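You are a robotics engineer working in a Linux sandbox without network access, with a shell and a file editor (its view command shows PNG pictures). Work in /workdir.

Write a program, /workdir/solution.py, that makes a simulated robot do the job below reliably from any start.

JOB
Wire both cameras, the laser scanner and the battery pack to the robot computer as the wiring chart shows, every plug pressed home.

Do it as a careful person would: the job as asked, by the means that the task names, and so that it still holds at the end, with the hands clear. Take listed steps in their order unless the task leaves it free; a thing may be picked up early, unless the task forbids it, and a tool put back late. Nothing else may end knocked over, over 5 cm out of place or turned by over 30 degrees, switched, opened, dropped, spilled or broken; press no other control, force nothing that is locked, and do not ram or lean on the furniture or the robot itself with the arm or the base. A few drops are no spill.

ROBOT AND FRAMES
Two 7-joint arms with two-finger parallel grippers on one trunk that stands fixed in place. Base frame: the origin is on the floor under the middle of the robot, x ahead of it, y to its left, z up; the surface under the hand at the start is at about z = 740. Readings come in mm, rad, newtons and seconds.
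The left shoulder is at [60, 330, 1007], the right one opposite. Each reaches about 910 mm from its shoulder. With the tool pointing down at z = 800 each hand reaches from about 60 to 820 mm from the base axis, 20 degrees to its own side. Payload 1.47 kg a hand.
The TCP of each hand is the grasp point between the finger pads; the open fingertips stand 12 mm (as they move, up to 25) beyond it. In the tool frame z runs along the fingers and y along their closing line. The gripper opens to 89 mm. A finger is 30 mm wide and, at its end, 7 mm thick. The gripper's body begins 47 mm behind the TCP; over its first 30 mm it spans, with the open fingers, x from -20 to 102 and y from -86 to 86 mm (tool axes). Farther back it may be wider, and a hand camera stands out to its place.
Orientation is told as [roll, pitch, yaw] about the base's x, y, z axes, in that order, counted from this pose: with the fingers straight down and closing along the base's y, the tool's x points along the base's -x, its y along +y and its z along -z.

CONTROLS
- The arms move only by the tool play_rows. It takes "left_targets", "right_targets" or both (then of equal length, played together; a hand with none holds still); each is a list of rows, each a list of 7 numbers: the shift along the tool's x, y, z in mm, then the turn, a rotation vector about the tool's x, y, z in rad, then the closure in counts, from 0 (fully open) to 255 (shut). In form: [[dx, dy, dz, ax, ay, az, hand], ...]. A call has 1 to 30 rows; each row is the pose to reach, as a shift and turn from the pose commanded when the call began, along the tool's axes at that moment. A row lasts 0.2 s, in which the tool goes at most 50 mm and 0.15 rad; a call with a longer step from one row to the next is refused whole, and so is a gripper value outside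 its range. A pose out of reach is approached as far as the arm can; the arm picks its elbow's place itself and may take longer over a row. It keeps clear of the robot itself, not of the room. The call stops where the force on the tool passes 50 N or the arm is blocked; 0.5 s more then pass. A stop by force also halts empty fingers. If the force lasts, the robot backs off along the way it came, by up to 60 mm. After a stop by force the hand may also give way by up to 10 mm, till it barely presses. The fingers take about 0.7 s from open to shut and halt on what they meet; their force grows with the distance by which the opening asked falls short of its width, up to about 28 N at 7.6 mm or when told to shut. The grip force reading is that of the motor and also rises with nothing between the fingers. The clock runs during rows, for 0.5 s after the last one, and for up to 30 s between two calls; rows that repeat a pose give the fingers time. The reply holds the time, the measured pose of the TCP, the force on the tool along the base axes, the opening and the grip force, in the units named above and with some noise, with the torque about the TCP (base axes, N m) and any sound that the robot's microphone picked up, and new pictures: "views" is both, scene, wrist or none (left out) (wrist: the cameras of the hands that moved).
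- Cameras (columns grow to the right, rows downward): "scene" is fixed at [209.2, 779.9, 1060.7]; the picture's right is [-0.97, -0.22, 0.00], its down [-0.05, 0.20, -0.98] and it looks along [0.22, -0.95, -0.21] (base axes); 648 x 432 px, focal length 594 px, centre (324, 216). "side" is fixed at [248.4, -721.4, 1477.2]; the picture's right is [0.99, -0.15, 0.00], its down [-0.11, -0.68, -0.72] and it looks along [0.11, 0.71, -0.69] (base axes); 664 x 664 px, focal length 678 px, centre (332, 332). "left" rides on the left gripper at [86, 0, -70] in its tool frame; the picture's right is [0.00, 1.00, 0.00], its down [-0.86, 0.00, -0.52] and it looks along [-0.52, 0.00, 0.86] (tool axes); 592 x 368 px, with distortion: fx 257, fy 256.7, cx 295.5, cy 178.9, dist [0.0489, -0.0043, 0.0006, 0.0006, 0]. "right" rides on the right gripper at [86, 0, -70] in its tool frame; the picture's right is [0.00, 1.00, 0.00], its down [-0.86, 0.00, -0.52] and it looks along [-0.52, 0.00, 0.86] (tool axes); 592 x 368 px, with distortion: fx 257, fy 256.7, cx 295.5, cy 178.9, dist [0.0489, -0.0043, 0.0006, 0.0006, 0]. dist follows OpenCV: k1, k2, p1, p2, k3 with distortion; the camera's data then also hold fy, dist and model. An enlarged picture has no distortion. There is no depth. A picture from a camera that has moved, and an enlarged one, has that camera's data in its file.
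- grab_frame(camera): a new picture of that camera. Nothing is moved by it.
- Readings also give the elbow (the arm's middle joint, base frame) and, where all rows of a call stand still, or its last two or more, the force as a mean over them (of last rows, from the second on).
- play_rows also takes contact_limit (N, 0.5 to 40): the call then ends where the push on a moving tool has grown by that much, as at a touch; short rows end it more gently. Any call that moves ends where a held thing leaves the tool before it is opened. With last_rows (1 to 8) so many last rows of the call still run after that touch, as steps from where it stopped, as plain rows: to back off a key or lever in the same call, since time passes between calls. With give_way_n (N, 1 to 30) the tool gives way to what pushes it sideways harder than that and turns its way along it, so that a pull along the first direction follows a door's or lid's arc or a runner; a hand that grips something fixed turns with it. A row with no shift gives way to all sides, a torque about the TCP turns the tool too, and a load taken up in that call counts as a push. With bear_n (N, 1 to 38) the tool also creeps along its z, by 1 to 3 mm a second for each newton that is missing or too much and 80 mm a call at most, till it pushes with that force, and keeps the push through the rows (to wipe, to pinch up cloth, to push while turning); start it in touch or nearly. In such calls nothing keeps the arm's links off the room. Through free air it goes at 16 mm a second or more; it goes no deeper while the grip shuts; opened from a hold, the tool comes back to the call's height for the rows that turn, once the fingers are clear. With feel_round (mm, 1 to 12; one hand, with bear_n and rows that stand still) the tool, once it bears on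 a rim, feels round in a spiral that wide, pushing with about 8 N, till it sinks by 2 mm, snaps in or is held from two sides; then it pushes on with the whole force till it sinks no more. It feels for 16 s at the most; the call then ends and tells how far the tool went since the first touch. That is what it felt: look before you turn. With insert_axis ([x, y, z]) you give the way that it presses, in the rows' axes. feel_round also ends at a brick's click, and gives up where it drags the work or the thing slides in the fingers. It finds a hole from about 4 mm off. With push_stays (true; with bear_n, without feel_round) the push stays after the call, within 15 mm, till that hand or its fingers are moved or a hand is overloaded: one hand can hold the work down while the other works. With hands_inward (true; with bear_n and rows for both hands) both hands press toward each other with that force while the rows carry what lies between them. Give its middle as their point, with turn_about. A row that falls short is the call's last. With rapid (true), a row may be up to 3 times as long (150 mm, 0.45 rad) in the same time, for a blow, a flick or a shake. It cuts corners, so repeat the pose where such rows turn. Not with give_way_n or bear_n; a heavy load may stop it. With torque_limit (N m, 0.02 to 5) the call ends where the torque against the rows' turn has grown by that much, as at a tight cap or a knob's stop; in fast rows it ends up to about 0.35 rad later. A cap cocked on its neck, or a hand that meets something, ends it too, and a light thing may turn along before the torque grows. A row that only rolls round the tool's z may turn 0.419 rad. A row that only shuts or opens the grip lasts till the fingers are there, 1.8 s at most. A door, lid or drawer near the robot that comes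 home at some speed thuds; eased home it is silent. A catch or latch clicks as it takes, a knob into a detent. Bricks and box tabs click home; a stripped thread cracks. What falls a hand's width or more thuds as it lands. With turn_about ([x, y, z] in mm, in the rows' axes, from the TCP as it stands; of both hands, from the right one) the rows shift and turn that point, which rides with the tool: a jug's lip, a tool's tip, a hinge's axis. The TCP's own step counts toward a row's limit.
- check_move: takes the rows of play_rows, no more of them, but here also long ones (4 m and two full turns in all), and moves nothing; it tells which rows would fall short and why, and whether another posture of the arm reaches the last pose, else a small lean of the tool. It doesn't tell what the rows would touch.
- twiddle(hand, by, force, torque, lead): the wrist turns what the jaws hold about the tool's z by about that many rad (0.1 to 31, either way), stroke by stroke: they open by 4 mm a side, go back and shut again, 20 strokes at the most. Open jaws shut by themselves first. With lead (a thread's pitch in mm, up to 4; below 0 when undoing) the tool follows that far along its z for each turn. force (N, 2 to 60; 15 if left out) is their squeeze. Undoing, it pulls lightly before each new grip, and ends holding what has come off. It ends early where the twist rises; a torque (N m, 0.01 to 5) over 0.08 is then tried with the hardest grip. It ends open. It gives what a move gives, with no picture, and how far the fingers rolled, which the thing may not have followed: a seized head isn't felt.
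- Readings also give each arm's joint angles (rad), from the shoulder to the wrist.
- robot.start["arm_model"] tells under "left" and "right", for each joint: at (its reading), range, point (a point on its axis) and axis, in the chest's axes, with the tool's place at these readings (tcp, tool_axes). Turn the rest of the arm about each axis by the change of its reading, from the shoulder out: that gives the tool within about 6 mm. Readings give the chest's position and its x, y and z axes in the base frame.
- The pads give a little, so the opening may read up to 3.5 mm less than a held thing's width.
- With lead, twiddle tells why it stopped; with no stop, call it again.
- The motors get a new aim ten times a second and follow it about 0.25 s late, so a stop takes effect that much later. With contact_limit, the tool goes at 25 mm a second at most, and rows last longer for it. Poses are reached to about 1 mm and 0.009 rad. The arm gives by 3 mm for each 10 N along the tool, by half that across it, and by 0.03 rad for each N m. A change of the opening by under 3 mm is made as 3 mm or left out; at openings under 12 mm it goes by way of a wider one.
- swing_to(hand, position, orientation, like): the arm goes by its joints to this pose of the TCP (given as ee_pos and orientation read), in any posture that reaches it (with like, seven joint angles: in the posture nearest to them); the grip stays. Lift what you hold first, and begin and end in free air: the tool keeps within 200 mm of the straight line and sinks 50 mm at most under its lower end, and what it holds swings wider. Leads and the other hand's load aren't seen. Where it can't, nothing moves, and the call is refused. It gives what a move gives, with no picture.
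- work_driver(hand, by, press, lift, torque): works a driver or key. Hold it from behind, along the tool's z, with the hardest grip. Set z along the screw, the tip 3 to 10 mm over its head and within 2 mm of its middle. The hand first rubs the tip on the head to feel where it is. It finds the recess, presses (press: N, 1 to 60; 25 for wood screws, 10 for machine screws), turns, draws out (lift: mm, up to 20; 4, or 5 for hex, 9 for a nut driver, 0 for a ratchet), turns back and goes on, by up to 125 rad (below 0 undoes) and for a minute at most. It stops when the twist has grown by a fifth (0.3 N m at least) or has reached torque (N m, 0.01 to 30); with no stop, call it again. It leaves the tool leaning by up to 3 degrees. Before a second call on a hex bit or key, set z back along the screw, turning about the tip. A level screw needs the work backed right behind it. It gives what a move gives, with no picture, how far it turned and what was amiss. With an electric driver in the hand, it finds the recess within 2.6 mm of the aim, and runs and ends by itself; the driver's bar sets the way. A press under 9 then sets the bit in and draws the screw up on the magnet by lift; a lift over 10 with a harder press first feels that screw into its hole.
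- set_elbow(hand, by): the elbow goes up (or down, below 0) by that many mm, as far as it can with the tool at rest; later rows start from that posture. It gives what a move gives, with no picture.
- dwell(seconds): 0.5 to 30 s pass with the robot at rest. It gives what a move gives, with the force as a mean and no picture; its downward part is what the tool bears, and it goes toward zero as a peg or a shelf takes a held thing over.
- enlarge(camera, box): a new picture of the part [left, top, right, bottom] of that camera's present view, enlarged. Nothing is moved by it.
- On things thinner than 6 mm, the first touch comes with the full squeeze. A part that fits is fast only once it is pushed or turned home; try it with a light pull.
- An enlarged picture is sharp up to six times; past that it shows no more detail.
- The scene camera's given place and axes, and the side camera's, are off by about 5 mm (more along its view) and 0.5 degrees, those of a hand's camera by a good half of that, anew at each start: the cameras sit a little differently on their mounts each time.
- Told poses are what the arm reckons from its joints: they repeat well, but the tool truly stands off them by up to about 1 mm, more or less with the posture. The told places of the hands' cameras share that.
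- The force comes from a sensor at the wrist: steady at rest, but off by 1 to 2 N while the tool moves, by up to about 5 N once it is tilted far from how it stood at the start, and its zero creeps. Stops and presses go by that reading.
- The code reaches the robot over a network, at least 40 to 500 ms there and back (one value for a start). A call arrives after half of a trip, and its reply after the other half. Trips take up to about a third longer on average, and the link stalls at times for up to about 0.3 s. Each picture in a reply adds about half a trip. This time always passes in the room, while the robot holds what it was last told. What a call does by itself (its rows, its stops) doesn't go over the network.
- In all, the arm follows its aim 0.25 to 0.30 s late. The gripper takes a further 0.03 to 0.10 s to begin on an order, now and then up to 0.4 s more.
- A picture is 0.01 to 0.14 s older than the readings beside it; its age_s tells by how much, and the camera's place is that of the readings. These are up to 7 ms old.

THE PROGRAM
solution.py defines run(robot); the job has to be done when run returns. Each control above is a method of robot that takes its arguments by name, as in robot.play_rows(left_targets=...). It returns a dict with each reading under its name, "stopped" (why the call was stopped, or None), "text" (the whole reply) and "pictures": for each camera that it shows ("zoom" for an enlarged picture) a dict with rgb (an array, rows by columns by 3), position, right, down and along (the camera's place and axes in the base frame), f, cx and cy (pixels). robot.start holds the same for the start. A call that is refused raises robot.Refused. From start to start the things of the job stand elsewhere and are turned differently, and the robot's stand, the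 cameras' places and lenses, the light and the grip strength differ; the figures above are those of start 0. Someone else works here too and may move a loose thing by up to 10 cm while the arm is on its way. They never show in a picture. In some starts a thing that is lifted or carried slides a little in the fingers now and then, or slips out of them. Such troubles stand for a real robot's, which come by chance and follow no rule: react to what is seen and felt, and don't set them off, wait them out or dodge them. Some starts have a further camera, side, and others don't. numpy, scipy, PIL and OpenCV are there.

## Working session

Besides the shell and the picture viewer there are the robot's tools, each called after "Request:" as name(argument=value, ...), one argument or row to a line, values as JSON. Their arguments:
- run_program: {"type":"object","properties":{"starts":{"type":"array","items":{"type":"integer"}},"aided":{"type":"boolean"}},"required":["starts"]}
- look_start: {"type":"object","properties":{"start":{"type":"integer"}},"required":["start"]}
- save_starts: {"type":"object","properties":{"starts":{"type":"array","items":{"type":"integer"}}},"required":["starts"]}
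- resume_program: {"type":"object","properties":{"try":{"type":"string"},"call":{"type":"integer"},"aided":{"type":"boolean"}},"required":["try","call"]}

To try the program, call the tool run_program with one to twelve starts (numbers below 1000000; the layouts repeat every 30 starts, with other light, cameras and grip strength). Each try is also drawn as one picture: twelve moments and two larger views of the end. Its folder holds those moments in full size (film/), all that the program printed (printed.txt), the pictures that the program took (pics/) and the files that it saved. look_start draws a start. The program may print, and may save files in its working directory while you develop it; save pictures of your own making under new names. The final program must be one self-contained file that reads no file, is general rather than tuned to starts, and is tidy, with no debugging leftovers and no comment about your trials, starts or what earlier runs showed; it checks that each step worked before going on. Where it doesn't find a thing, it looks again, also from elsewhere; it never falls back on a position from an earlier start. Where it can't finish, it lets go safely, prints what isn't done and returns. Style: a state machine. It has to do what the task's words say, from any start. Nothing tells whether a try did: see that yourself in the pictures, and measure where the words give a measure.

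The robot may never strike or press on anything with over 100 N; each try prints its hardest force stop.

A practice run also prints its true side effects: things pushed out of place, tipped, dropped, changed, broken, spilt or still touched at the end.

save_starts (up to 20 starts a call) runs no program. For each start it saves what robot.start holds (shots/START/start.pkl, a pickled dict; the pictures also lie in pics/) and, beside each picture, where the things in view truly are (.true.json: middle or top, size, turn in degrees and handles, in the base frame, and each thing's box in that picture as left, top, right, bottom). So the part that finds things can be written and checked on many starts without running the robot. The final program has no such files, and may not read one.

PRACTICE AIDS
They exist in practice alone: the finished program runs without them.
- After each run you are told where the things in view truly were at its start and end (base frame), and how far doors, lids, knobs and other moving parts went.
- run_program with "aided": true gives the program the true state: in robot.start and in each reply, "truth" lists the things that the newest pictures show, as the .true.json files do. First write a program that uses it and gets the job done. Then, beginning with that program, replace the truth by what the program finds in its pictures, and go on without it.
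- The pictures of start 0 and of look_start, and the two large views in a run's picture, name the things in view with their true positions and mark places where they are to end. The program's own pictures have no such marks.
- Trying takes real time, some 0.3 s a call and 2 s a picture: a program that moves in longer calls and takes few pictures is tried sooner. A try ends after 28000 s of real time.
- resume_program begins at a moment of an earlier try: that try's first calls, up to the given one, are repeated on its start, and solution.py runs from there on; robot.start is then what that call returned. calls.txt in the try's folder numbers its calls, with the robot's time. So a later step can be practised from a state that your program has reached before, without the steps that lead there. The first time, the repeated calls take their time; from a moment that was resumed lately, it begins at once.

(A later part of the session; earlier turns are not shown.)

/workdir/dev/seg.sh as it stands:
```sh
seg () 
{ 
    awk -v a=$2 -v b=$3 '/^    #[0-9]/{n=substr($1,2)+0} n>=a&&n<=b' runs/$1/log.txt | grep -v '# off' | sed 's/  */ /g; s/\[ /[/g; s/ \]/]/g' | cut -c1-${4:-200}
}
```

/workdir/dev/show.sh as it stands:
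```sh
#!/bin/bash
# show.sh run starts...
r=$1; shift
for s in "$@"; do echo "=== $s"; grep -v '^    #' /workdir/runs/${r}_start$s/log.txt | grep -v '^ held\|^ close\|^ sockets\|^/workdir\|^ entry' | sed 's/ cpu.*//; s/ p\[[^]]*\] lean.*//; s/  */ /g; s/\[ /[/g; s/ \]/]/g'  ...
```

```bash
cd /workdir && for s in 138 141 148 129 132 135 102 123 127 116; do echo "=== $s"; grep -h 'MISSES\|====\|^!!\|DONE hoist' runs/040_start$s/log.txt | cut -c1-130 | sed 's/CAM //g; s/12 V/V/'; done
```

```text
=== 138
#375 MISSES 8 V=0.3 BATT=0.1 A=0.1 B=0.2 LASER=0.1 LEFT=0.2 NET=0.0 RIGHT=0.1
!! All eight plugs are home.
==== EXPERIMENTS
#398 MISSES 8 V=0.3 BATT=0.1 A=0.1 B=0.1 LASER=0.1 LEFT=0.1 NET=0.1 RIGHT=0.0
#419 MISSES 8 V=0.6 BATT=0.2 A=0.1 B=0.2 LASER=0.1 LEFT=0.2 NET=0.1 RIGHT=0.2
#440 MISSES 8 V=0.3 BATT=0.0 A=0.1 B=0.2 LASER=0.1 LEFT=0.1 NET=0.1 RIGHT=0.2
==== REPRESS V
!! take: the fingers met something over the red plug
!! approach: the red plug is no longer where it was
#530 MISSES 8 V=0.6 BATT=0.2 A=0.0 B=0.1 LASER=0.0 LEFT=0.0 NET=0.2 RIGHT=0.1
!! All eight plugs are home.
==== REPRESS LASER
#574 MISSES 8 V=0.5 BATT=0.2 A=0.1 B=0.1 LASER=0.1 LEFT=0.1 NET=0.2 RIGHT=0.1
!! All eight plugs are home.
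==== SNAG LASER
#610 DONE hoist
#636 MISSES 6 V=0.6 BATT=0.1 A=inf B=0.0 LEFT=0.1 RIGHT=inf
#653 MISSES 6 V=0.8 BATT=0.1 A=inf B=0.1 LEFT=0.2 RIGHT=inf
#670 MISSES 6 V=0.7 BATT=0.2 A=inf B=0.2 LEFT=0.1 RIGHT=inf
#880 DONE hoist
!! carry: the right arm's swing was cut short (stopped (right hand): the held thing left the tool; the commanded pose is now the m
!! probe: the green plug does not go into LASER
#1145 MISSES 8 V=0.8 BATT=0.2 A=0.1 B=0.1 LASER=0.2 LEFT=0.1 NET=0.1 RIGHT=0.2
!! All eight plugs are home.
=== 141
#505 MISSES 8 V=0.2 BATT=0.0 A=0.1 B=0.1 LASER=0.2 LEFT=0.3 NET=0.0 RIGHT=0.0
!! All eight plugs are home.
==== EXPERIMENTS
#534 MISSES 8 V=0.2 BATT=0.2 A=0.2 B=0.2 LASER=0.2 LEFT=0.2 NET=0.1 RIGHT=0.3
#555 MISSES 8 V=0.2 BATT=0.1 A=0.1 B=0.1 LASER=0.1 LEFT=0.2 NET=0.1 RIGHT=0.1
#576 MISSES 8 V=0.2 BATT=0.1 A=0.0 B=0.1 LASER=0.1 LEFT=0.2 NET=0.0 RIGHT=0.1
==== REPRESS V
#628 MISSES 8 V=0.2 BATT=0.1 A=0.1 B=0.1 LASER=0.2 LEFT=0.3 NET=0.0 RIGHT=0.1
!! All eight plugs are home.
==== REPRESS NET
#680 MISSES 8 V=0.2 BATT=0.1 A=0.1 B=0.1 LASER=0.2 LEFT=0.2 NET=0.0 RIGHT=0.2
!! All eight plugs are home.
==== SNAG BATT
#723 DONE hoist
#751 MISSES 6 A=0.1 B=0.1 LASER=0.1 LEFT=0.4 NET=0.1 RIGHT=0.1
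!! align: the red plug is not seen in the hand
#921 MISSES 8 V=0.2 BATT=0.2 A=0.1 B=0.1 LASER=0.1 LEFT=0.3 NET=0.0 RIGHT=0.2
!! All eight plugs are home.
=== 148
#418 MISSES 8 V=0.3 BATT=0.2 A=0.3 B=0.3 LASER=0.2 LEFT=0.3 NET=0.3 RIGHT=0.1
!! All eight plugs are home.
==== EXPERIMENTS
#441 MISSES 8 V=0.5 BATT=0.2 A=0.3 B=0.4 LASER=0.3 LEFT=0.3 NET=0.4 RIGHT=0.2
#462 MISSES 8 V=0.5 BATT=0.2 A=0.3 B=0.3 LASER=0.3 LEFT=0.3 NET=0.4 RIGHT=0.4
#483 MISSES 8 V=0.3 BATT=0.2 A=0.3 B=0.3 LASER=0.3 LEFT=0.3 NET=0.4 RIGHT=0.2
==== REPRESS V
#527 MISSES 8 V=0.5 BATT=0.2 A=0.3 B=0.3 LASER=0.3 LEFT=0.2 NET=0.4 RIGHT=0.1
!! All eight plugs are home.
==== REPRESS NET
#571 MISSES 8 V=0.6 BATT=0.1 A=0.3 B=0.3 LASER=0.3 LEFT=0.2 NET=0.4 RIGHT=0.2
!! All eight plugs are home.
==== SNAG RIGHT
#607 DONE hoist
#635 MISSES 6 V=0.5 BATT=0.2 B=0.1 LASER=0.0 LEFT=0.3 NET=0.2
!! fetch: the fingers did not shut on the purple lead
#836 MISSES 8 V=0.6 BATT=0.2 A=0.3 B=0.3 LASER=0.2 LEFT=0.1 NET=0.3 RIGHT=0.4
!! All eight plugs are home.
=== 129
#388 MISSES 8 V=0.4 BATT=0.6 A=0.4 B=0.4 LASER=0.5 LEFT=0.5 NET=0.4 RIGHT=0.5
!! All eight plugs are home.
==== EXPERIMENTS
#411 MISSES 8 V=0.4 BATT=0.5 A=0.4 B=0.3 LASER=0.5 LEFT=0.5 NET=0.4 RIGHT=0.4
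#432 MISSES 8 V=0.3 BATT=0.5 A=0.3 B=0.2 LASER=0.3 LEFT=0.3 NET=0.2 RIGHT=0.4
#453 MISSES 8 V=0.4 BATT=0.4 A=0.2 B=0.1 LASER=0.2 LEFT=0.3 NET=0.1 RIGHT=0.3
==== REPRESS BATT
!! press: the red plug is not seen in the hand
!! release: the red plug did not snap home in BATT
#554 MISSES 8 V=0.3 BATT=0.9 A=0.3 B=0.3 LASER=0.3 LEFT=0.3 NET=0.3 RIGHT=0.5
!! All eight plugs are home.
==== REPRESS A
#603 MISSES 8 V=0.2 BATT=0.9 A=0.2 B=0.2 LASER=0.3 LEFT=0.3 NET=0.3 RIGHT=0.4
!! All eight plugs are home.
==== SNAG NET
#643 DONE hoist
#748 MISSES 8 V=0.3 BATT=0.8 A=0.2 B=0.2 LASER=0.2 LEFT=0.3 NET=1.2 RIGHT=0.5
!! All eight plugs are home.
=== 132
!! carry: the right arm finds no way
#272 MISSES 4 V=0.5 BATT=0.5 LASER=0.3 NET=inf
#285 MISSES 4 V=0.7 BATT=0.6 LASER=0.2 NET=inf
#298 MISSES 4 V=0.9 BATT=0.8 LASER=0.2 NET=inf
!! lay_down: the left arm's swing was cut short (None)
#349 MISSES 2 V=0.2 BATT=0.2
#362 MISSES 2 V=0.3 BATT=0.1
#375 MISSES 2 V=0.2 BATT=0.0
!! fetch: the fingers did not shut on the green lead
#567 DONE hoist
!! search: the green lead cannot be taken anywhere
!! search: the green lead cannot be taken anywhere
!! search: the green lead cannot be taken anywhere
#727 DONE hoist
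!! release: the green plug did not snap home in LASER
#1283 MISSES 8 V=0.1 BATT=0.4 A=0.2 B=0.6 LASER=0.5 LEFT=0.5 NET=0.1 RIGHT=0.1
!! All eight plugs are home.
==== EXPERIMENTS
#1312 MISSES 8 V=0.3 BATT=0.4 A=0.2 B=0.5 LASER=0.5 LEFT=0.2 NET=0.2 RIGHT=0.3
#1333 MISSES 8 V=0.3 BATT=0.1 A=0.3 B=0.3 LASER=0.6 LEFT=0.3 NET=0.2 RIGHT=0.1
#1354 MISSES 8 V=0.2 BATT=0.1 A=0.1 B=0.5 LASER=0.4 LEFT=0.3 NET=0.0 RIGHT=0.1
==== REPRESS BATT
!! OUT OF BUDGET
=== 135
#382 MISSES 8 V=0.7 BATT=0.7 A=0.3 B=0.3 LASER=0.2 LEFT=0.4 NET=0.1 RIGHT=0.5
!! All eight plugs are home.
==== EXPERIMENTS
#405 MISSES 8 V=0.8 BATT=1.0 A=0.5 B=0.4 LASER=0.4 LEFT=0.5 NET=0.2 RIGHT=0.8
#426 MISSES 8 V=0.5 BATT=0.3 A=0.2 B=0.1 LASER=0.0 LEFT=0.1 NET=0.2 RIGHT=0.4
#447 MISSES 8 V=0.6 BATT=0.4 A=0.2 B=0.2 LASER=0.1 LEFT=0.2 NET=0.2 RIGHT=0.4
==== REPRESS BATT
#493 MISSES 8 V=0.9 BATT=1.0 A=0.5 B=0.5 LASER=0.4 LEFT=0.5 NET=0.2 RIGHT=1.0
!! All eight plugs are home.
==== REPRESS A
#540 MISSES 8 V=0.7 BATT=0.9 A=0.4 B=0.4 LASER=0.3 LEFT=0.4 NET=0.2 RIGHT=0.8
!! All eight plugs are home.
=== 102
#495 MISSES 7 V=0.2 BATT=0.3 A=0.2 B=0.2 LASER=0.2 LEFT=0.2 RIGHT=0.2
#516 MISSES 8 V=0.3 BATT=0.4 A=0.1 B=0.2 LASER=0.1 LEFT=0.1 NET=0.2 RIGHT=0.6
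!! All eight plugs are home.
==== EXPERIMENTS
#545 MISSES 7 V=0.2 BATT=0.3 A=0.2 B=0.2 LASER=0.2 LEFT=0.2 RIGHT=0.4
#566 MISSES 8 V=1.0 BATT=0.3 A=0.1 B=0.2 LASER=0.1 LEFT=0.0 NET=0.2 RIGHT=0.6
#587 MISSES 8 V=0.7 BATT=0.5 A=0.3 B=0.3 LASER=0.3 LEFT=0.2 NET=0.3 RIGHT=0.5
==== REPRESS BATT
#640 MISSES 7 V=0.1 BATT=0.2 A=0.2 B=0.2 LASER=0.3 LEFT=0.3 RIGHT=0.2
#661 MISSES 8 V=0.4 BATT=0.5 A=0.2 B=0.3 LASER=0.2 LEFT=0.1 NET=0.3 RIGHT=0.7
!! All eight plugs are home.
==== REPRESS LEFT
#713 MISSES 7 V=0.3 BATT=0.3 A=0.2 B=0.2 LASER=0.3 LEFT=0.2 RIGHT=0.2
#734 MISSES 8 V=0.8 BATT=0.5 A=0.2 B=0.2 LASER=0.2 LEFT=0.1 NET=0.2 RIGHT=0.6
!! All eight plugs are home.
=== 123
#477 MISSES 8 V=0.7 BATT=0.7 A=0.8 B=0.7 LASER=1.0 LEFT=1.1 NET=0.8 RIGHT=0.6
!! All eight plugs are home.
==== EXPERIMENTS
#506 MISSES 8 V=0.7 BATT=0.6 A=0.8 B=0.7 LASER=1.0 LEFT=1.1 NET=0.8 RIGHT=0.5
#527 MISSES 8 V=0.5 BATT=0.5 A=0.6 B=0.5 LASER=0.7 LEFT=0.6 NET=0.5 RIGHT=0.5
#548 MISSES 8 V=0.7 BATT=0.6 A=0.8 B=0.7 LASER=0.9 LEFT=0.9 NET=0.8 RIGHT=0.7
==== REPRESS BATT
#601 MISSES 8 V=0.5 BATT=0.6 A=0.7 B=0.6 LASER=0.9 LEFT=1.0 NET=0.6 RIGHT=0.3
!! All eight plugs are home.
==== REPRESS B
#654 MISSES 8 V=0.6 BATT=0.6 A=0.8 B=0.7 LASER=1.0 LEFT=1.1 NET=0.8 RIGHT=0.6
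!! All eight plugs are home.
==== SNAG RIGHT
#693 DONE hoist
#724 MISSES 5 V=0.7 BATT=0.6 B=0.7 LASER=1.2 NET=0.9
#741 MISSES 6 V=0.4 BATT=0.5 B=0.4 LASER=0.7 LEFT=0.8 NET=0.5
#874 DONE hoist
#976 MISSES 7 V=0.6 BATT=0.5 A=inf B=0.8 LASER=1.2 LEFT=1.4 NET=0.9
#995 MISSES 7 V=0.6 BATT=0.5 A=inf B=0.7 LASER=1.0 LEFT=1.1 NET=0.8
#1014 MISSES 7 V=0.6 BATT=0.6 A=inf B=0.7 LASER=1.0 LEFT=1.0 NET=0.9
!! fetch: the fingers did not shut on the purple lead
!! fetch: the fingers did not shut on the purple lead
!! OUT OF BUDGET
=== 127
#439 MISSES 8 V=0.4 BATT=0.8 A=0.1 B=0.1 LASER=0.1 LEFT=0.3 NET=0.0 RIGHT=0.4
!! All eight plugs are home.
==== EXPERIMENTS
#465 MISSES 8 V=0.6 BATT=0.8 A=0.3 B=0.3 LASER=0.3 LEFT=0.5 NET=0.2 RIGHT=0.5
#489 MISSES 8 V=0.4 BATT=0.7 A=0.2 B=0.2 LASER=0.3 LEFT=0.6 NET=0.2 RIGHT=0.6
#512 MISSES 8 V=0.3 BATT=0.5 A=0.2 B=0.2 LASER=0.2 LEFT=0.3 NET=0.2 RIGHT=0.5
==== REPRESS BATT
!! press: the red plug is not seen in the hand
!! release: the red plug did not snap home in BATT
#586 MISSES 8 V=0.5 BATT=0.6 A=0.3 B=0.3 LASER=0.3 LEFT=0.6 NET=0.3 RIGHT=0.6
!! All eight plugs are home.
==== REPRESS B
#634 MISSES 8 V=0.4 BATT=0.5 A=0.2 B=0.3 LASER=0.2 LEFT=0.5 NET=0.2 RIGHT=0.5
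!! All eight plugs are home.
=== 116
!! align: the green plug is not in the hand
#171 DONE hoist
#534 MISSES 8 V=0.3 BATT=0.3 A=0.0 B=0.1 LASER=0.3 LEFT=0.2 NET=0.2 RIGHT=0.4
!! All eight plugs are home.
==== EXPERIMENTS
#557 MISSES 8 V=0.5 BATT=0.2 A=0.1 B=0.1 LASER=0.4 LEFT=0.4 NET=0.1 RIGHT=0.3
#578 MISSES 8 V=0.4 BATT=0.1 A=0.2 B=0.0 LASER=0.1 LEFT=0.4 NET=0.1 RIGHT=0.3
#599 MISSES 8 V=0.5 BATT=0.2 A=0.3 B=0.1 LASER=0.2 LEFT=0.2 NET=0.1 RIGHT=0.2
==== REPRESS BATT
#664 MISSES 8 V=0.4 BATT=0.1 A=0.1 B=0.1 LASER=0.2 LEFT=0.3 NET=0.1 RIGHT=0.2
!! All eight plugs are home.
==== REPRESS A
!! take: the fingers met something over the purple plug
#734 MISSES 8 V=0.5 BATT=0.1 A=0.3 B=0.1 LASER=0.4 LEFT=0.4 NET=0.1 RIGHT=0.2
!! All eight plugs are home.
```

```bash
cd /workdir && dev/show.sh 040 132 | grep -v '^ standing\|^ under\|MISSES' | head -90; dev/show.sh 040 129 | sed -n '/SNAG/,$p' | grep -v '^ standing' | head -30
```

```text
=== 132
UPPER ['purple<orange'] of 4
 plug red p[-107.5 79. 746.4] d[-3 100 1] roll-2 [0.22, 0.34] d015
 plug red p[-101.4 -212.1 746.8] d[2 -100 -1] roll2 [0.55, 0.32] d017
#46 TASK red BATT right y-212 plan6.9 grasp0.9 (-1, 72)
 press 1 SNAP at [0.1 0.3 2.9] 1.7@4 2.5@7 3.7@8 4.4@11 8.3@8 8.9@13 8.9@17 end [0.7 -0.1] [1. 0.8]
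 plug red p[-88.8 54.2 754.7] d[-60 56 -57] roll31 [0.65, 0.76] d022
#87 TASK red 12 V right y54 plan2.0 grasp0.1 (-1, 72)
 press 2 SNAP at [1.5 -0.1 2.5] 1.5@3 2.5@5 3.7@6 4.5@10 5.0@13 9.4@9 9.3@14 9.4@18 end [0.8 -0.] [-0.4 -0.8]
UPPER ['purple<orange'] of 3
 plug green p[-106. 144.4 746.3] d[23 97 1] roll0 [0.63, 0.77] d044
 plug green p[-163.5 -181.5 746.7] d[-12 -99 0] roll0 [0.53, 0.27] d046
#148 TASK green NET right y-181 plan5.3 grasp0.0 (-1, 72)
 press 1 SNAP at [0.1 -0. 2.5] 2.7@3 3.5@4 6.0@3 6.8@6 7.5@9 8.0@12 8.9@15 12.8@13 12.9@16 12.8@21 end [0.1 0.3] [0.2 -0.3]
 plug green p[-88.2 172.5 753.8] d[-77 51 -37] roll124 [0.79, 0.7] d051
#192 TASK green LASER right y172 plan15.4 grasp0.8 (1, 55)
!! carry: the right arm finds no way
#211 DONE lay_down
 plug green p[-110.7 -135.9 748.7] d[-40 -92 0] roll91 [0.77, 0.53] d055
#220 TASK green LASER left y-136 plan26.4 grasp2.3 (1, 55)
 press 1 SNAP at [-0.1 0.3 2.7] 1.9@3 4.4@6 6.5@5 8.1@10 8.7@14 12.9@9 13.0@14 13.1@23 end [-0.7 -0.1] [1.2 0.1]
INSPECT home ['12 V', 'BATT', 'LASER']
 plug green p[-55.4 97.5 756.6] d[-84 5 -54] roll-1 [0.96, 0.93] d078
#305 TASK green NET right y98 plan34.5 grasp32.3 (1, 55)
 plug green p[-55.3 97.1 755.8] d[-84 5 -54] roll-1 [0.75, 0.87] d080
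#323 TASK green NET right y97 plan35.6 grasp33.4 (1, 55)
#323 TASK green None left y189 plan8.5 grasp0.5 ()
#323 DONE search
#330 DONE fetch
!! lay_down: the left arm's swing was cut short (None)
INSPECT home ['12 V', 'BATT']
 noplug green [458.9 245.2 793.2] ['d102', 'd103']
 noplug green [438.9 209.2 765.2] ['d104', 'd105']
#386 TASK green NONE
 plug green p[-20.3 120.9 798.1] d[-25 -29 92] roll131 [0.64, 0.77] d108
 noplug green [412.9 151.2 746.2] ['d110', 'd111']
 noplug green [414.9 371.2 746.2] ['d112', 'd113']
#410 TASK green NONE
#410 TASK green NONE
#410 TASK green None right y120 plan9.3 grasp0.0 ()
#410 DONE search
!! fetch: the fingers did not shut on the green lead
 noplug green [458.9 233.2 797.2] ['d116', 'd117']
 plug green p[-32.4 86.4 763.5] d[-69 -46 -55] roll1 [0.72, 0.56] d118
 noplug green [428.9 313.2 746.2] ['d120', 'd121']
#435 TASK green NONE
 plug green p[-16. 114.8 796.7] d[-11 -55 83] roll99 [0.6, 0.8] d124
 noplug green [434.9 205.2 761.2] ['d126', 'd127']
 noplug green [410.9 309.2 746.2] ['d128', 'd129']
#459 TASK green NONE
#459 TASK green NONE
#459 TASK green None left y143 plan13.5 grasp0.2 ()
#459 DONE search
#470 DONE fetch
#475 DONE lay_down
 plug green p[-82.1 81.8 749.5] d[-21 98 -1] roll119 [0.99, 0.87] d130
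 plug green p[-128.6 76.5 746.9] d[85 -53 6] roll-6 [0.85, 0.96] d132
#488 TASK green NET right y77 plan7.3 grasp0.0 (-1, 72)
 press 1 SNAP at [0.2 0. 3.2] 2.7@2 4.2@5 7.0@4 7.7@7 8.3@9 9.0@11 9.4@14 13.4@11 13.6@15 13.6@20 end [-0.1 0.4] [-0.1 0.3]
 plug green p[-55.3 16.1 746.1] d[15 -99 -2] roll180 [0.56, 0.7] d137
#532 TASK green NONE
 plug green p[-55.6 16.2 745.9] d[14 -99 -3] roll1 [0.54, 0.78] d139
#552 TASK green NET left y-18 plan8.2 grasp0.1 (1, 45)
#552 DONE search
#567 DONE hoist
#572 DONE lay_down
 plug green p[-162.4 -150.9 750.8] d[-54 -81 -22] roll-10 [0.8, 0.72] d145
 plug green p[-216.6 -28.5 749.8] d[88 48 1] roll88 [0.89, 0.82] d147
#587 TASK green LASER left y-28 plan6.7 grasp2.0 (1, 55)
 press 1 MISS at [0.1 -0. 2.6] 0.3@9 0.2@14 end [-0. 0.] [-0.7 0.9]
 press 2 MISS at [1.6 -0.4 2.6] 0.1@8 0.1@14 end [1.6 -0.] [-0.5 0.8]
 press 3 SNAP at [-1.3 1. 2.5] 2.8@3 4.2@6 6.7@4 7.8@9 8.2@14 12.8@9 12.8@14 12.9@20 end [-1.7 -0.1] [1. 0.2]
 plug green p[-60. 115.7 749.6] d[-77 64 -3] roll-36 [0.98, 0.94] d152
#632 TASK green NONE
 plug green p[-60.3 116. 749.2] d[-77 64 -3] roll143 [0.75, 0.83] d154
#648 TASK green NONE
#648 TASK green NONE
!! search: the green lead cannot be taken anywhere
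 plug green p[-59.8 115.6 750.1] d[-77 64 -3] roll-36 [0.73, 0.7] d156
#653 TASK green NONE
 plug green p[-60.5 115.8 749.2] d[-77 63 -3] roll143 [0.93, 0.96] d158
#669 TASK green NONE
#669 TASK green NONE
!! search: the green lead cannot be taken anywhere
 plug green p[-59.8 115.7 750.1] d[-77 64 -3] roll-36 [0.75, 0.73] d160
#674 TASK green NONE
 plug green p[-60.5 116.1 748.9] d[-77 63 -3] roll143 [0.83, 0.88] d162
#690 TASK green NONE
#690 TASK green NONE
!! search: the green lead cannot be taken anywhere
==== SNAG NET
#608 TASK green NONE
#625 TASK green LASER left y128 plan6.2 grasp0.6 (1, 45)
#625 DONE search
#643 DONE hoist
#647 DONE lay_down
 plug green p[-162.3 104.1 750.2] d[-80 -61 0] roll37 [0.93, 0.92] d175
#658 TASK green NET STANDING left y-15 plan3.5 grasp0.6 (1, 45)
 press 0 press at [-0.8 -0.5 -9.1] 9.9@13 10.9@13 end [-1.1 -0.4] [1.7 -1.5]
 press 0 press at [-1.2 -0.4 -10.5] 10.6@15 10.7@17 10.8@22 end [-1.1 0.1] [2. -2.5]
 press 0 release at [-1.3 0. -10.7] 10.8@14 end [-1.4 0.1] [1.8 -2.7]
 plug green p[-164.8 107.6 750.1] d[-72 -70 0] roll48 [0.75, 0.8] d181
#693 TASK green LASER left y108 plan17.8 grasp8.2 (1, 35)
 press 1 SNAP at [-0.2 0.2 2.8] 2.8@3 3.8@5 5.6@6 6.2@12 7.9@12 8.4@15 13.0@10 13.2@18 end [-1.2 0.] [-1. 0.3]
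#748 MISSES 8 12 V=0.3 BATT=0.8 CAM A=0.2 CAM B=0.2 LASER=0.2 LEFT=0.3 NET=1.2 RIGHT=0.5
INSPECT home ['12 V', 'BATT', 'CAM A', 'CAM B', 'LASER', 'LEFT', 'NET', 'RIGHT']
!! All eight plugs are home.
real 965
```

```bash
cd /workdir && . dev/seg.sh; seg 040_start132 190 262 190 | grep -v 'enlar\|^ press' | cut -c1-175; grep -h 'press 0' runs/040_start*/log.txt | sed 's/  */ /g' | cut -c1-110
```

```text
 #193 play_ r t206 p[315.7 -164.7 1062.7] q[-0.6 -0.7 0.5 2.4 0.9 1.8 2.8] F[0.2 -1.7 -2.2] M[44. 9. 0.] gap26.7 
 #194 swing r t207 p[324. -93.6 1037.4] q[-0.4 -0.6 0.6 2.3 0.8 1.5 2.2] F[0.3 -1.2 -1.5] M[30. 7. 1.] gap26.7 
 #195 swing r t209 p[332. -21.6 1011.5] q[-0.1 -0.4 0.7 2.2 0.7 1.3 1.5] F[-0.2 -0.8 -1.] M[18. -1. 0.] gap26.7 
 #196 swing r t210 p[340.6 49.2 986.5] q[-0. -0.2 0.8 2.2 0.4 1. 0.7] F[-0.1 -0.7 -0.8] M[15. -1. 1.] gap26.7 
 #197 swing r t212 p[348.9 120. 960.9] q[0.1 0. 0.9 2.1 0.2 0.7 -0.] F[0.1 -0.2 -1.] M[9. 2. 1.] gap26.7 
 #198 swing r t214 p[358. 191.7 935.2] q[0.3 0.3 0.7 2.1 -0. 0.4 -0.9] F[0.4 -1.1 -1.8] M[30. 3. 6.] gap26.7 
 #199 swing r t216 p[366.8 262. 910.2] q[0.3 0.6 0.8 2. -0.2 0.1 -1.9] F[1. -1.7 -3.1] M[51. 10. 13.] gap26.7 
 #200 play_ r t218 p[366.3 262. 793.2] q[0.5 0.8 0.6 2. -0.3 -0.1 -1.9] F[0.7 -1.1 -2.5] M[41. 8. 10.] gap26.7 
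 close p[-88.5 173.4 753.8] d[-77 52 -36] roll120 cost1.4 (1, 55) p[-0.1 -0. 27.] lean55.0 yaw-0.0 roll-10.0 [0.9] true-est[0.6 0.6 -1.] d053
 #202 play_ r t219 p[376.3 269. 781.5] q[0.5 0.9 0.6 1.9 -0.3 -0.2 -1.9] F[0.9 -1.9 -3.1] M[56. 9. 14.] gap26.7 
 #203 play_ r t221 p[384.7 276.3 772.6] q[0.5 0.9 0.6 1.9 -0.3 -0.2 -1.9] F[0.6 -1.7 -2.6] M[49. 6. 11.] gap26.7 
 #204 play_ r t222 p[384.9 276.8 774.] q[0.5 0.9 0.6 1.9 -0.3 -0.2 -1.9] F[0.9 -1.1 -0.2] M[66. 10. 10.] gap12.4 
 #205 play_ r t224 p[384.9 277. 850.1] q[0.4 0.8 0.7 1.9 -0.3 -0.1 -1.9] F[0.9 -1.9 -3.3] M[57. 9. 14.] gap12.4 
 held p[0.3 0.1 27.5] lean55.0 yaw0.6 roll89.6 area 85 gap 12.4 [0.61] true-est[-0.3 -0.5 -0.5] d054
!! carry: the right arm finds no way
 #207 swing r t226 p[367. 180. 849.6] q[0.3 0.6 0.7 1.8 -0.3 0.8 -2.1] F[-0.2 -0.1 -0.9] M[5. -2. 1.] gap12.4 
 #208 swing r t228 p[349.9 83.4 849.9] q[0.6 0.6 0.5 1.6 -0.4 1.4 -2.2] F[-0.7 0.8 0.6] M[-6. -8. 1.] gap12.4 
 #209 swing r t229 p[332.2 -14.2 849.3] q[0.9 0.7 0.4 1.5 -0.6 1.9 -2.3] F[-1.4 1.1 1.9] M[19. -6. 9.] gap12.4 
 #210 play_ r t231 p[332.4 -13.7 800.6] q[0.9 0.8 0.3 1.5 -0.6 1.8 -2.2] F[-1.5 1.5 2.] M[17. -7. 11.] gap12.4 
 #211 play_ r t232 p[332.1 -14. 776.] q[0.9 0.9 0.3 1.5 -0.6 1.8 -2.2] F[-1.4 1.2 2.2] M[20. -7. 10.] gap12.4 
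#211 DONE lay_down
 #212 play_ r t233 p[332.1 -14. 776.] q[0.9 0.9 0.3 1.5 -0.6 1.8 -2.2] F[-1.6 1. 2.5] M[24. -8. 10.] gap23.9 
 #213 play_ r t236 p[330.3 11.6 939.7] q[0.9 0.7 0.4 1.3 -0.6 2.1 -2.3] F[-1.2 1. 1.9] M[17. -5. 6.] gap23.9 
 #214 swing r t238 p[346.4 -106.7 1039.7] q[0.9 -0.1 -0.1 1.9 -0.2 1.7 -2.6] F[-0.9 0.6 1.1] M[-2. -14. 4.] gap23.9 
 #215 swing r t240 p[315.8 -164.4 1062.9] q[1. -0.9 -0.7 2.5 0.2 1.3 -2.8] F[0.7 -1.6 -2.2] M[43. 15. 6.] gap23.9 
 plug green p[-110.7 -135.9 748.7] d[-40 -92 0] roll91 [0.77, 0.53] true-est[0.3 -0. -0.4] d055
#220 TASK green LASER left y-136 plan26.4 grasp2.3 (1, 55) p[-1. 0. 28.2] lean55.0 yaw0.0 roll80.0 cpu1.3
 #221 play_ l t244 p[315.8 408.9 1063.] q[0.3 -0.4 -0.8 2.1 0.2 1.8 2.7] F[-0.6 1.4 0.6] M[-11. -9. 11.] gap22.9 
 #222 swing l t245 p[325.2 328.5 1032.9] q[0.5 -0.7 -0.7 2.4 0.1 1.5 2.1] F[-0.5 1.2 0.4] M[-14. -8. 8.] gap22.9 
 #223 swing l t247 p[333.7 246.8 1001.8] q[0.8 -0.8 -0.7 2.5 -0. 1.3 1.4] F[-0.3 1.3 0.4] M[-15. -5. 6.] gap22.9 
 #224 swing l t249 p[342.6 166.2 971.] q[1.1 -0.8 -0.7 2.6 -0.1 1. 0.6] F[-0.3 0.8 0.2] M[-10. -5. 5.] gap22.9 
 #225 swing l t250 p[351.5 85.2 940.3] q[1.5 -0.7 -1. 2.6 -0.3 0.7 -0.2] F[-0.4 1.1 0.3] M[-12. -6. 5.] gap22.9 
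 #226 swing l t252 p[361. 4. 909.5] q[2. -0.8 -1.4 2.5 -0.5 0.5 -1.1] F[-0.6 1.2 0.3] M[-14. -7. 8.] gap22.9 
 #227 play_ l t254 p[360.9 4.6 802.7] q[2.4 -0.8 -1.9 2.6 -0.5 0.2 -1.2] F[-0.4 1. 0.4] M[-10. -6. 7.] gap22.9 
 close p[-110.4 -135.8 748.5] d[-40 -92 -1] roll90 cost2.3 (1, 55) p[-1. 0. 28.2] lean55.0 yaw0.0 roll80.0 [0.99] true-est[-0. -0. -0.3] d057
 #229 play_ l t256 p[364.5 2.9 785.3] q[2.4 -0.8 -2. 2.6 -0.6 0.1 -1.2] F[-0.5 1.1 0.3] M[-12. -7. 9.] gap22.9 
 #230 play_ l t258 p[366.7 2.2 771.7] q[2.5 -0.8 -2.1 2.5 -0.6 0.1 -1.2] F[-0.3 1.4 0.7] M[-12. -6. 7.] gap22.9 
 #231 play_ l t259 p[366.8 2.1 772.] q[2.5 -0.8 -2.1 2.5 -0.6 0.1 -1.2] F[-0.1 0.8 1.6] M[-16. -4. 6.] gap12.1 
 #232 play_ l t261 p[366.7 1.8 849.8] q[2.2 -0.8 -1.7 2.6 -0.5 0.3 -1.2] F[-0.4 1. 0.1] M[-11. -5. 7.] gap12.1 
 held p[-0.7 0. 28.4] lean54.6 yaw0.3 roll-89.8 area 68 gap 12.1 [0.98] true-est[-0.7 0.5 0.7] d058
 #234 swing l t263 p[397.8 107.6 852.8] q[1.8 -0.7 -1.5 2.6 -0.2 0.5 -0.4] F[-0.4 1.2 -0.2] M[-17. -6. 6.] gap12.1 
 #235 swing l t264 p[430.1 213. 855.] q[1.6 -0.7 -1.6 2.5 0.1 0.8 0.3] F[-0.4 1.2 0.3] M[-11. -6. 8.] gap12.1 
 #236 swing l t266 p[461.1 319.6 857.2] q[1.5 -0.7 -1.9 2.3 0.3 0.9 1.1] F[-0.5 1.5 0.1] M[-10. -5. 7.] gap12.1 heard: pop
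 #237 play_ l t268 p[461. 273.4 852.2] q[1.6 -0.7 -1.8 2.4 0.3 0.8 1.1] F[-0.5 1.7 0.4] M[-9. -3. 7.] gap12.1 
 sockets 0 origin [475. 122.3 -0.2]
 #239 play_ l t269 p[460.4 273.6 875.5] q[1.5 -0.7 -1.7 2.4 0.3 0.9 1.1] F[-0.6 1.3 0.2] M[-8. -6. 9.] gap12.1 
 sockets 1 origin [474.9 122.2 0.2] LASER[-0. -0.1 0.2]
 entry head180 away [0. 1.] cost2.0
 #241 play_ l t270 p[460.6 273.6 836.4] q[1.6 -0.8 -1.9 2.4 0.3 0.8 1.1] F[-0.4 1.6 0.3] M[-10. -4. 7.] gap12.1 
 held p[-0.7 0.1 28.4] lean54.6 yaw0.6 roll-89.9 area 69 gap 12.1 [0.86] true-est[0.3 0. -0.1] d059
 #243 play_ l t271 p[460.8 273.6 830.8] q[1.6 -0.8 -1.9 2.4 0.3 0.8 1.1] F[-0.5 1.2 0.4] M[-6. -5. 7.] gap12.1 
 #244 play_ l t273 p[460.7 273.5 823.8] q[1.7 -0.8 -1.9 2.4 0.3 0.8 1.1] F[-0.5 1.5 0.3] M[-11. -5. 9.] gap12.1 
 #245 play_ l t274 p[460.8 273.5 819.1] q[1.7 -0.8 -1.9 2.4 0.3 0.8 1.1] F[1.7 -0.7 3.6] M[-22. -11. 9.] gap12.1 
 #246 play_ l t275 p[461.1 273. 816.5] q[1.7 -0.8 -1.9 2.4 0.3 0.8 1.1] F[-0.1 1.9 6.4] M[-17. -8. 12.] gap12.1 
 #247 play_ l t277 p[460.9 273.1 814.4] q[1.7 -0.8 -1.9 2.4 0.3 0.8 1.1] F[1.8 0.3 5.6] M[-23. -13. 12.] gap12.1 
 #248 play_ l t278 p[461.2 272.9 812.9] q[1.7 -0.8 -1.9 2.4 0.3 0.8 1.1] F[-0.2 2.4 9.9] M[-28. -4. 6.] gap12.1 
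 #249 play_ l t279 p[461.1 273.2 812.1] q[1.7 -0.8 -2. 2.4 0.3 0.8 1.1] F[-0.2 1.1 14.2] M[-41. -6. 8.] gap12.1 
 #250 play_ l t280 p[461. 273.2 808.] q[1.7 -0.8 -2. 2.4 0.2 0.8 1.1] F[2.3 0.5 9.5] M[-29. -12. 13.] gap12.1 heard: snap
 #251 play_ l t281 p[461.1 273.4 807.8] q[1.7 -0.8 -2. 2.4 0.2 0.8 1.1] F[1.5 1.4 14.1] M[-43. -7. 12.] gap12.1 
 #252 play_ l t283 p[461.4 273.5 807.6] q[1.7 -0.8 -2. 2.4 0.2 0.8 1.1] F[-0.6 2.7 22.9] M[-59. 0. 9.] gap12.1 
 #253 play_ l t284 p[461.4 273.6 807.6] q[1.7 -0.8 -2. 2.4 0.2 0.8 1.1] F[-0.2 1.3 1.] M[-8. -2. 7.] gap12.1 
 #254 play_ l t285 p[461.4 273.6 807.6] q[1.7 -0.8 -2. 2.4 0.2 0.8 1.1] F[-0.5 1.4 0.6] M[-7. -3. 7.] gap16.7 
 #255 play_ l t288 p[462.7 333.9 937.5] q[1.4 -0.6 -1.7 2.2 0.3 1.2 1.1] F[-0.5 1.5 0.5] M[-9. -4. 8.] gap16.7 
 #256 swing l t290 p[388.6 372. 1000.2] q[1.4 0.1 -1.9 2.1 0.6 1.8 1.6] F[-0.5 1.6 0.3] M[-14. -8. 13.] gap16.7 
 #257 swing l t291 p[315.6 408.9 1063.4] q[1.5 0.4 -2.4 2.1 0.5 2. 2.2] F[-0.5 1.2 0.5] M[-11. -8. 9.] gap16.7 
 #258 swing l t293 p[324.9 366.9 946.3] q[0.9 0.1 -1.6 2.3 0.6 1.8 2.3] F[-0.8 1.7 0.9] M[-4. -10. 19.] gap16.7 
 #259 swing l t294 p[336.3 296.2 975.2] q[0.3 -0.4 -0.8 2.5 0.6 1.5 2.5] F[-0.9 1.6 0.6] M[-9. -8. 16.] gap16.7 
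 #260 swing l t296 p[343.3 285.4 996.3] q[-0.2 -0.8 -0. 2.7 0.6 1.2 2.7] F[-0.1 0.7 -0.1] M[-11. -2. 0.] gap16.7 
 #261 swing r t298 p[343.5 -40.8 997.3] q[0.7 -0.6 -0. 2.7 0.5 0.6 -2.7] F[0.8 -0.8 -2.] M[26. 7. 10.] gap23.9 
 standing red [-0.6 -0.4 0.5] [0.68, 0.66] true-est[-0.9 -0.2 0.1] d060
 standing red [-0.3 0.4 0.4] [0.67, 0.69] true-est[0.1 -0.2 0.1] d062
 standing green [0.7 -0. -0.5] [0.6, 0.5] true-est[0.1 -0.2 -0.7] d064
#272 MISSES 4 12 V=0.5 BATT=0.5 LASER=0.3 NET=inf
 press 0 release at [ 1. 0. -9.1] end [1. 0.] [ 2.5 -2.5]
 press 0 release at [-0.8 0.1 -8.7] end [-0.8 0.1] [0.2 1.1]
 press 0 release at [ 0.7 0. -9.8] end [0.7 0. ] [3.5 2.5]
 press 0 release at [-1.5 0.7 -8.5] end [-1.5 0.7] [ 5.6 -2.2]
 press 0 release at [ -0.3 1. -10.8] end [-0.3 1. ] [1.5 0.8]
 press 0 release at [ -1. 1.2 -10.5] end [-1. 1.2] [3.9 1.6]
 press 0 release at [ -0.7 0.1 -15.1] end [-0.7 0.1] [ 3.3 -0.6]
 press 0 release at [ 1.4 0.4 -7.7] 7.9@11 7.9@14 8.0@18 8.0@18 9.6@10 end [ 0.4 -0.5] [ 2.6 -1. ]
 press 0 release at [ 0.3 0.6 -9. ] end [0.3 0.6] [ 0.9 -1.3]
 press 0 release at [ 0. 0.5 -8.7] 8.4@11 end [0.5 0. ] [ 6. -5.2]
 press 0 release at [-0.6 0.1 -8.1] end [-0.6 0.1] [ 5.6 -3.5]
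 press 0 press at [-0.8 -0.5 -9.1] 9.9@13 10.9@13 end [-1.1 -0.4] [ 1.7 -1.5]
 press 0 press at [ -1.2 -0.4 -10.5] 10.6@15 10.7@17 10.8@22 end [-1.1 0.1] [ 2. -2.5]
 press 0 release at [ -1.3 0. -10.7] 10.8@14 end [-1.4 0.1] [ 1.8 -2.7]
 press 0 press at [-0.3 -0.4 -9.6] 9.6@9 9.6@11 9.3@14 9.5@16 9.5@18 9.8@21 end [-0.6 -0.6] [-0.2 -2. ]
 press 0 press at [ -0.6 -0.6 -10. ] 10.1@7 10.2@10 10.3@12 10.3@14 10.6@18 10.6@20 10.8@23 end [-0.5 -1.5] [-
 press 0 push_home at [ -0.6 -1. -10.5] 10.6@8 10.7@11 10.7@13 10.7@17 10.9@18 end [-1.1 -1.3] [-1.5 -4.5]
 press 0 release SNAP at [-0.9 -1.1 -9.4] 9.5@5 9.5@8 9.7@10 9.8@13 9.8@16 10.1@18 12.9@18 end [-2.6 -0.8] [-1
 press 0 release at [-0.5 -0.3 -9.2] end [-0.5 -0.3] [ 1.7 -3.1]
 press 0 release at [ 1.6 -0.2 -9.1] end [ 1.6 -0.2] [2.7 2.8]
 press 0 release at [ 1. 1. -9.1] end [1. 1.] [4.2 5.9]
 press 0 release at [ -0.2 0.1 -10.2] end [-0.2 0.1] [3.3 5.2]
 press 0 release at [ -0.8 0.3 -13.4] end [-0.8 0.3] [1.2 2.9]
 press 0 release at [ 0.5 0.6 -10.1] end [0.5 0.6] [ 1.7 -4.4]
 press 0 release at [ -0.1 1. -13.2] end [-0.1 1. ] [ 4.5 -4.5]
 press 0 release at [-1.2 0.8 -9.6] end [-1.2 0.8] [0. 2.5]
 press 0 release at [ 0.7 0.1 -10.1] end [0.7 0.1] [ 0.1 -1.8]
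 press 0 release at [ 0.3 -0.5 -13. ] end [ 0.3 -0.5] [ 2.1 -3.1]
 press 0 release at [ 0.8 0.5 -10. ] end [0.8 0.5] [ 1. -1.9]
```

```bash
cd /workdir && . dev/seg.sh; seg 040_start129 630 690 230 | grep -v 'enlar\|standing [rop]' | sed 's/ q\[[^]]*\]//' | cut -c1-190 | grep -v swing; grep -B22 -A3 'PUSH_HOME' runs/040_start132/log.txt | grep -v '# off' | sed 's/  */ /g; s/ q\[[^]]*\]//' | cut -c1-170 | tail -32
```

```text
 #630 play_ l t793 p[410.3 141.2 808.2] F[-1.5 1.5 0.7] M[-19. -8. -18.] gap26.8 
 close p[-13.1 128.6 792.8] d[0 1 -100] roll-107 cost0.1 (1, 45) p[-1.4 0. 25.5] lean45.0 yaw0.0 roll0.0 [0.57] true-est[-0.7 -1.1 -0.1] d171
 #632 play_ l t795 p[429. 147.8 808.9] F[-1.1 1.2 0.8] M[-15. -4. -14.] gap26.8 
 #633 play_ l t797 p[443.1 149.1 808.6] F[-1. 2. 0.8] M[-24. -1. -22.] gap26.8 
 #634 play_ l t799 p[442.7 149. 808.6] F[-1.8 1.5 1.4] M[-21. 2. -22.] gap17.6 
 #635 play_ l t801 p[443. 149.3 824.8] F[-1.2 1.4 0.5] M[-17. -5. -16.] gap17.6 heard: pop
 #636 play_ l t805 p[392.7 143.7 858.9] F[-1.2 1.5 0.4] M[-18. -5. -17.] gap17.6 
 #637 play_ l t814 p[392.9 143. 1061.7] F[0. -1.7 -5.9] M[-12. 9. -25.] gap17.2 stopped in row 11 (left hand): the force on the tool changed by as much as was asked; the 
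 #638 play_ l t816 p[393. 143.2 1034.3] F[-0.8 1.7 0.5] M[-21. 0. -19.] gap17.2 
 #639 play_ l t818 p[393.5 157. 1055.9] F[0.7 -1.5 -5.8] M[-17. 12. -29.] gap17.2 stopped in row 2 (left hand): the force on the tool changed by as much as was asked; the c 
 #640 play_ l t819 p[393.2 156.5 1028.7] F[-1.3 1.7 0.5] M[-20. -4. -19.] gap17.2 
 #641 play_ l t823 p[392.8 129.1 1069.8] F[0.3 -0.9 -5.5] M[-11. 9. -22.] gap17.2 stopped in row 4 (left hand): the force on the tool changed by as much as was asked; the c 
 #642 play_ l t824 p[393.3 130.2 1043.2] F[-1.2 1.6 0.8] M[-19. -2. -18.] gap17.2 
 held p[-1.2 0. 25.2] lean45.0 yaw-0.3 roll-0.6 area 95 gap 17.2 [0.65] true-est[0.1 -0.3 0.3] d172
#643 DONE hoist
 #646 play_ l t830 p[330.9 113.8 796.5] F[-0.5 0. -0.1] M[1. -7. -3.] gap17.2 
 #647 play_ l t832 p[331.4 113.5 771.8] F[-0.3 0.3 0.2] M[-3. -5. 0.] gap17.2 
#647 DONE lay_down
 #648 play_ l t833 p[331.4 113.6 771.9] F[0. 0.2 0.1] M[0. -1. 0.] gap24.0 
 #649 play_ l t836 p[351.8 108.2 940.5] F[-0.6 0.3 -0.2] M[-3. -4. -1.] gap24.0 
 standing green [-0.5 2.7 3.4] [0.85, 0.72] true-est[0.2 2.6 4.7] d173
 plug green p[-162.3 104.1 750.2] d[-80 -61 0] roll37 [0.93, 0.92] true-est[-0.2 0.3 1.] d175
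#658 TASK green NET STANDING left y-15 plan3.5 grasp0.6 (1, 45) p[-1.4 0. 25.5] lean45.0 yaw0.0 roll10.0 cpu1.2
 #659 play_ l t846 p[315.7 308.6 1061.9] F[-1.3 1.3 1.2] M[-4. -19. 15.] gap26.8 
 #663 play_ l t853 p[423.8 0.2 821.1] F[-1.3 1.5 0.8] M[-18. -4. -17.] gap26.8 
 close p[0.4 -14.3 805.9] d[2 -11 -99] roll94 cost0.1 (1, 45) p[-1.4 0. 25.5] lean45.0 yaw0.0 roll0.0 [0.53] true-est[-0.2 -1. 0.8] d177
 #665 play_ l t856 p[442.2 6.1 821.2] F[-1.3 1.7 0.8] M[-20. -3. -18.] gap26.8 
 #666 play_ l t858 p[455.9 7.6 821.6] F[-1.8 1.5 0.6] M[-22. -3. -24.] gap27.2 
 #667 play_ l t859 p[455.5 7.7 821.6] F[-2.1 1.6 0.6] M[-12. -4. -22.] gap17.6 
 #668 play_ l t861 p[455.4 7.6 821.3] F[-4.7 4.1 10.9] M[-10. -14. -23.] gap17.6 
 #669 play_ l t862 p[455.2 7.8 820.3] F[-3.1 2.8 12.8] M[-8. -16. -18.] gap17.6 
 #670 play_ l t864 p[455.3 8.2 819.2] F[-1.7 1.5 13.4] M[-13. -32. -26.] gap17.6 
 #671 play_ l t865 p[455.3 8.1 819.1] F[-1. 1.1 0.7] M[-9. -7. -26.] gap17.6 
 held p[-1.8 0. 25.2] lean45.1 yaw-0.3 roll-2.6 area 95 gap 17.6 [0.34] true-est[0. -0.9 0.3] d178
 press 0 press at [-0.8 -0.5 -9.1] 9.9@13 10.9@13 end [-1.1 -0.4] [1.7 -1.5]
 #673 play_ l t867 p[455.1 8.1 818.9] F[-3.9 3. 10.2] M[-2. -15. -20.] gap17.6 
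 #674 play_ l t868 p[454.8 8. 818.7] F[-3.5 3.2 14.9] M[2. -20. -25.] gap17.6 
 #675 play_ l t870 p[454.5 8.1 818.4] F[-1.7 1.2 17.1] M[-6. -25. -28.] gap17.6 
 #676 play_ l t871 p[454.3 8.1 818.2] F[-2. 2.5 22.] M[3. -33. -24.] gap17.2 
 #677 play_ l t872 p[454.4 8. 818.3] F[-0.7 1.1 1.2] M[-5. -3. -28.] gap17.2 
 held p[-1.9 0.1 25.2] lean45.3 yaw-0.2 roll-0.5 area 95 gap 17.2 [0.35] true-est[0.5 -0.6 -0.4] d179
 press 0 press at [-1.2 -0.4 -10.5] 10.6@15 10.7@17 10.8@22 end [-1.1 0.1] [2. -2.5]
 #679 play_ l t874 p[454.2 8. 818.1] F[-4.2 3.6 12.6] M[5. -7. -26.] gap17.2 
 #680 play_ l t876 p[454.1 8.2 817.9] F[-1.8 2.7 14.1] M[2. -22. -24.] gap17.2 
 #681 play_ l t877 p[454.1 8.2 818.] F[-1. 1.3 1.5] M[-5. 0. -28.] gap17.2 
 held p[-1.9 0.1 25.4] lean45.4 yaw-0.1 roll-0.7 area 95 gap 17.2 [0.36] true-est[-0.5 -0.6 -0.3] d180
 press 0 release at [-1.3 0. -10.7] 10.8@14 end [-1.4 0.1] [1.8 -2.7]
 #683 play_ l t878 p[454.2 8.1 818.] F[-0.8 1.1 1.4] M[-6. 2. -23.] gap17.2 
 #684 play_ l t880 p[454.1 8.2 817.9] F[-1.5 1.7 0.8] M[-18. -3. -19.] gap22.0 
 #685 play_ l t883 p[394.8 10.2 948.3] F[-1.1 1.9 0.9] M[-20. 1. -21.] gap22.0 
 plug green p[-164.8 107.6 750.1] d[-72 -70 0] roll48 [0.75, 0.8] true-est[0.1 0.1 1.1] d181
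#693 TASK green LASER left y108 plan17.8 grasp8.2 (1, 35) p[-9. 0. 28.] lean35.0 yaw0.0 roll32.0 cpu1.0
 #809 play_ r t921 p[452.4 245.2 838.3] F[ 0.5 -0.9 9. ] M[ -9. -14. -14.] gap7.1 
 #810 play_ r t922 p[452.1 244.9 838.2] F[ 0.9 0.3 10.5] M[ -3. -21. -11.] gap7.1 
 #811 play_ r t924 p[452.1 244.9 838.1] F[ 0.3 -1. 14.4] M[ -8. -19. -12.] gap7.1 
 #812 play_ r t925 p[451.4 244.7 838. ] F[ 0.4 0.3 15.9] M[ -3. -21. -17.] gap7.1 
 #813 play_ r t926 p[451.3 244.5 837.8] F[ 1.6 1.9 17.5] M[ -1. -28. -8.] gap7.1 
 #814 play_ r t927 p[451.3 244.6 837.7] F[ 0.3 0.2 21.5] M[ -7. -30. -8.] gap7.1 
 #815 play_ r t928 p[451.3 244.7 837.5] F[ 0.4 0.5 23.1] M[ -7. -32. -22.] gap7.1 
 #816 play_ r t930 p[451.7 245. 837.3] F[-0.4 -1.5 27.5] M[-15. -39. 0.] gap7.1 
 #817 play_ r t931 p[451.2 244.6 837.1] F[ 1.2 1.6 28.1] M[ -4. -42. -21.] gap7.1 
 #818 play_ r t932 p[451.1 244.4 836.8] F[ 0.5 0.1 31. ] M[-11. -43. 2.] gap7.1 
 #819 play_ r t933 p[451. 244.4 836.6] F[-0.1 0.6 34.6] M[-12. -39. -30.] gap7.1 
 PUSH_HOME False
 press 1 release at [-3.5 0.1 -7.8] 8.4@7 8.4@9 8.4@10 8.5@14 8.5@16 8.7@18 8.8@22 8.9@23 9.1@28 9.3@28 9.4@31 9.7@35 end [-3.7 -0.3] [ 0.1 -0.6]
 #820 play_ r t934 p[450.6 244.7 836.9] F[ 2.5 2.1 -1.7] M[ -1. -12. -5.] gap6.8 
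--
 #870 play_ r t994 p[441.3 245.8 809.9] F[ 0.6 0.2 -2. ] M[-3. -8. -8.] gap23.2 
 #871 play_ r t996 p[452.9 245.4 838.4] F[ 0.2 1.4 -4.8] M[ 1. -9. -7.] gap23.2 
 #872 play_ r t997 p[453.3 245.2 838.9] F[ 0.2 0.3 -3.7] M[-1. -8. -8.] gap8.1 
 #873 play_ r t998 p[453. 245. 837.] F[0.7 0.3 2.7] M[ -1. -11. -9.] gap8.4 
 #874 play_ r t1000 p[453.1 244.8 836.9] F[1.5 0.5 4.8] M[ 2. -13. -6.] gap8.4 
 #875 play_ r t1001 p[453.1 244.9 836.8] F[ 0.7 -1. 8.5] M[ -5. -14. -7.] gap8.4 
 #876 play_ r t1002 p[453.5 244.6 836.6] F[ 1.3 0.3 10.3] M[ -3. -18. -9.] gap8.1 
 #877 play_ r t1003 p[453.5 244.6 836.5] F[ 0.7 -0.6 12.7] M[ -6. -20. -9.] gap8.1 
 #878 play_ r t1004 p[453.9 244.5 836.4] F[ 0.7 -0.1 15.6] M[ -7. -25. -15.] gap8.1 
 #879 play_ r t1006 p[454.4 244.4 836.1] F[ 0.6 -0.8 17.9] M[-11. -26. -12.] gap8.4 
 #880 play_ r t1007 p[453.6 244.3 833.3] F[ 1.8 1.3 17.9] M[ 2. -23. -5.] gap9.3 heard: snap
 PUSH_HOME True
 press 0 release SNAP at [-0.9 -1.1 -9.4] 9.5@5 9.5@8 9.7@10 9.8@13 9.8@16 10.1@18 12.9@18 end [-2.6 -0.8] [-1.9 -1.2]
 #881 play_ r t1008 p[453.2 244.2 834.5] F[0.7 1.4 0.8] M[ 2. -6. -5.] gap8.1 
```

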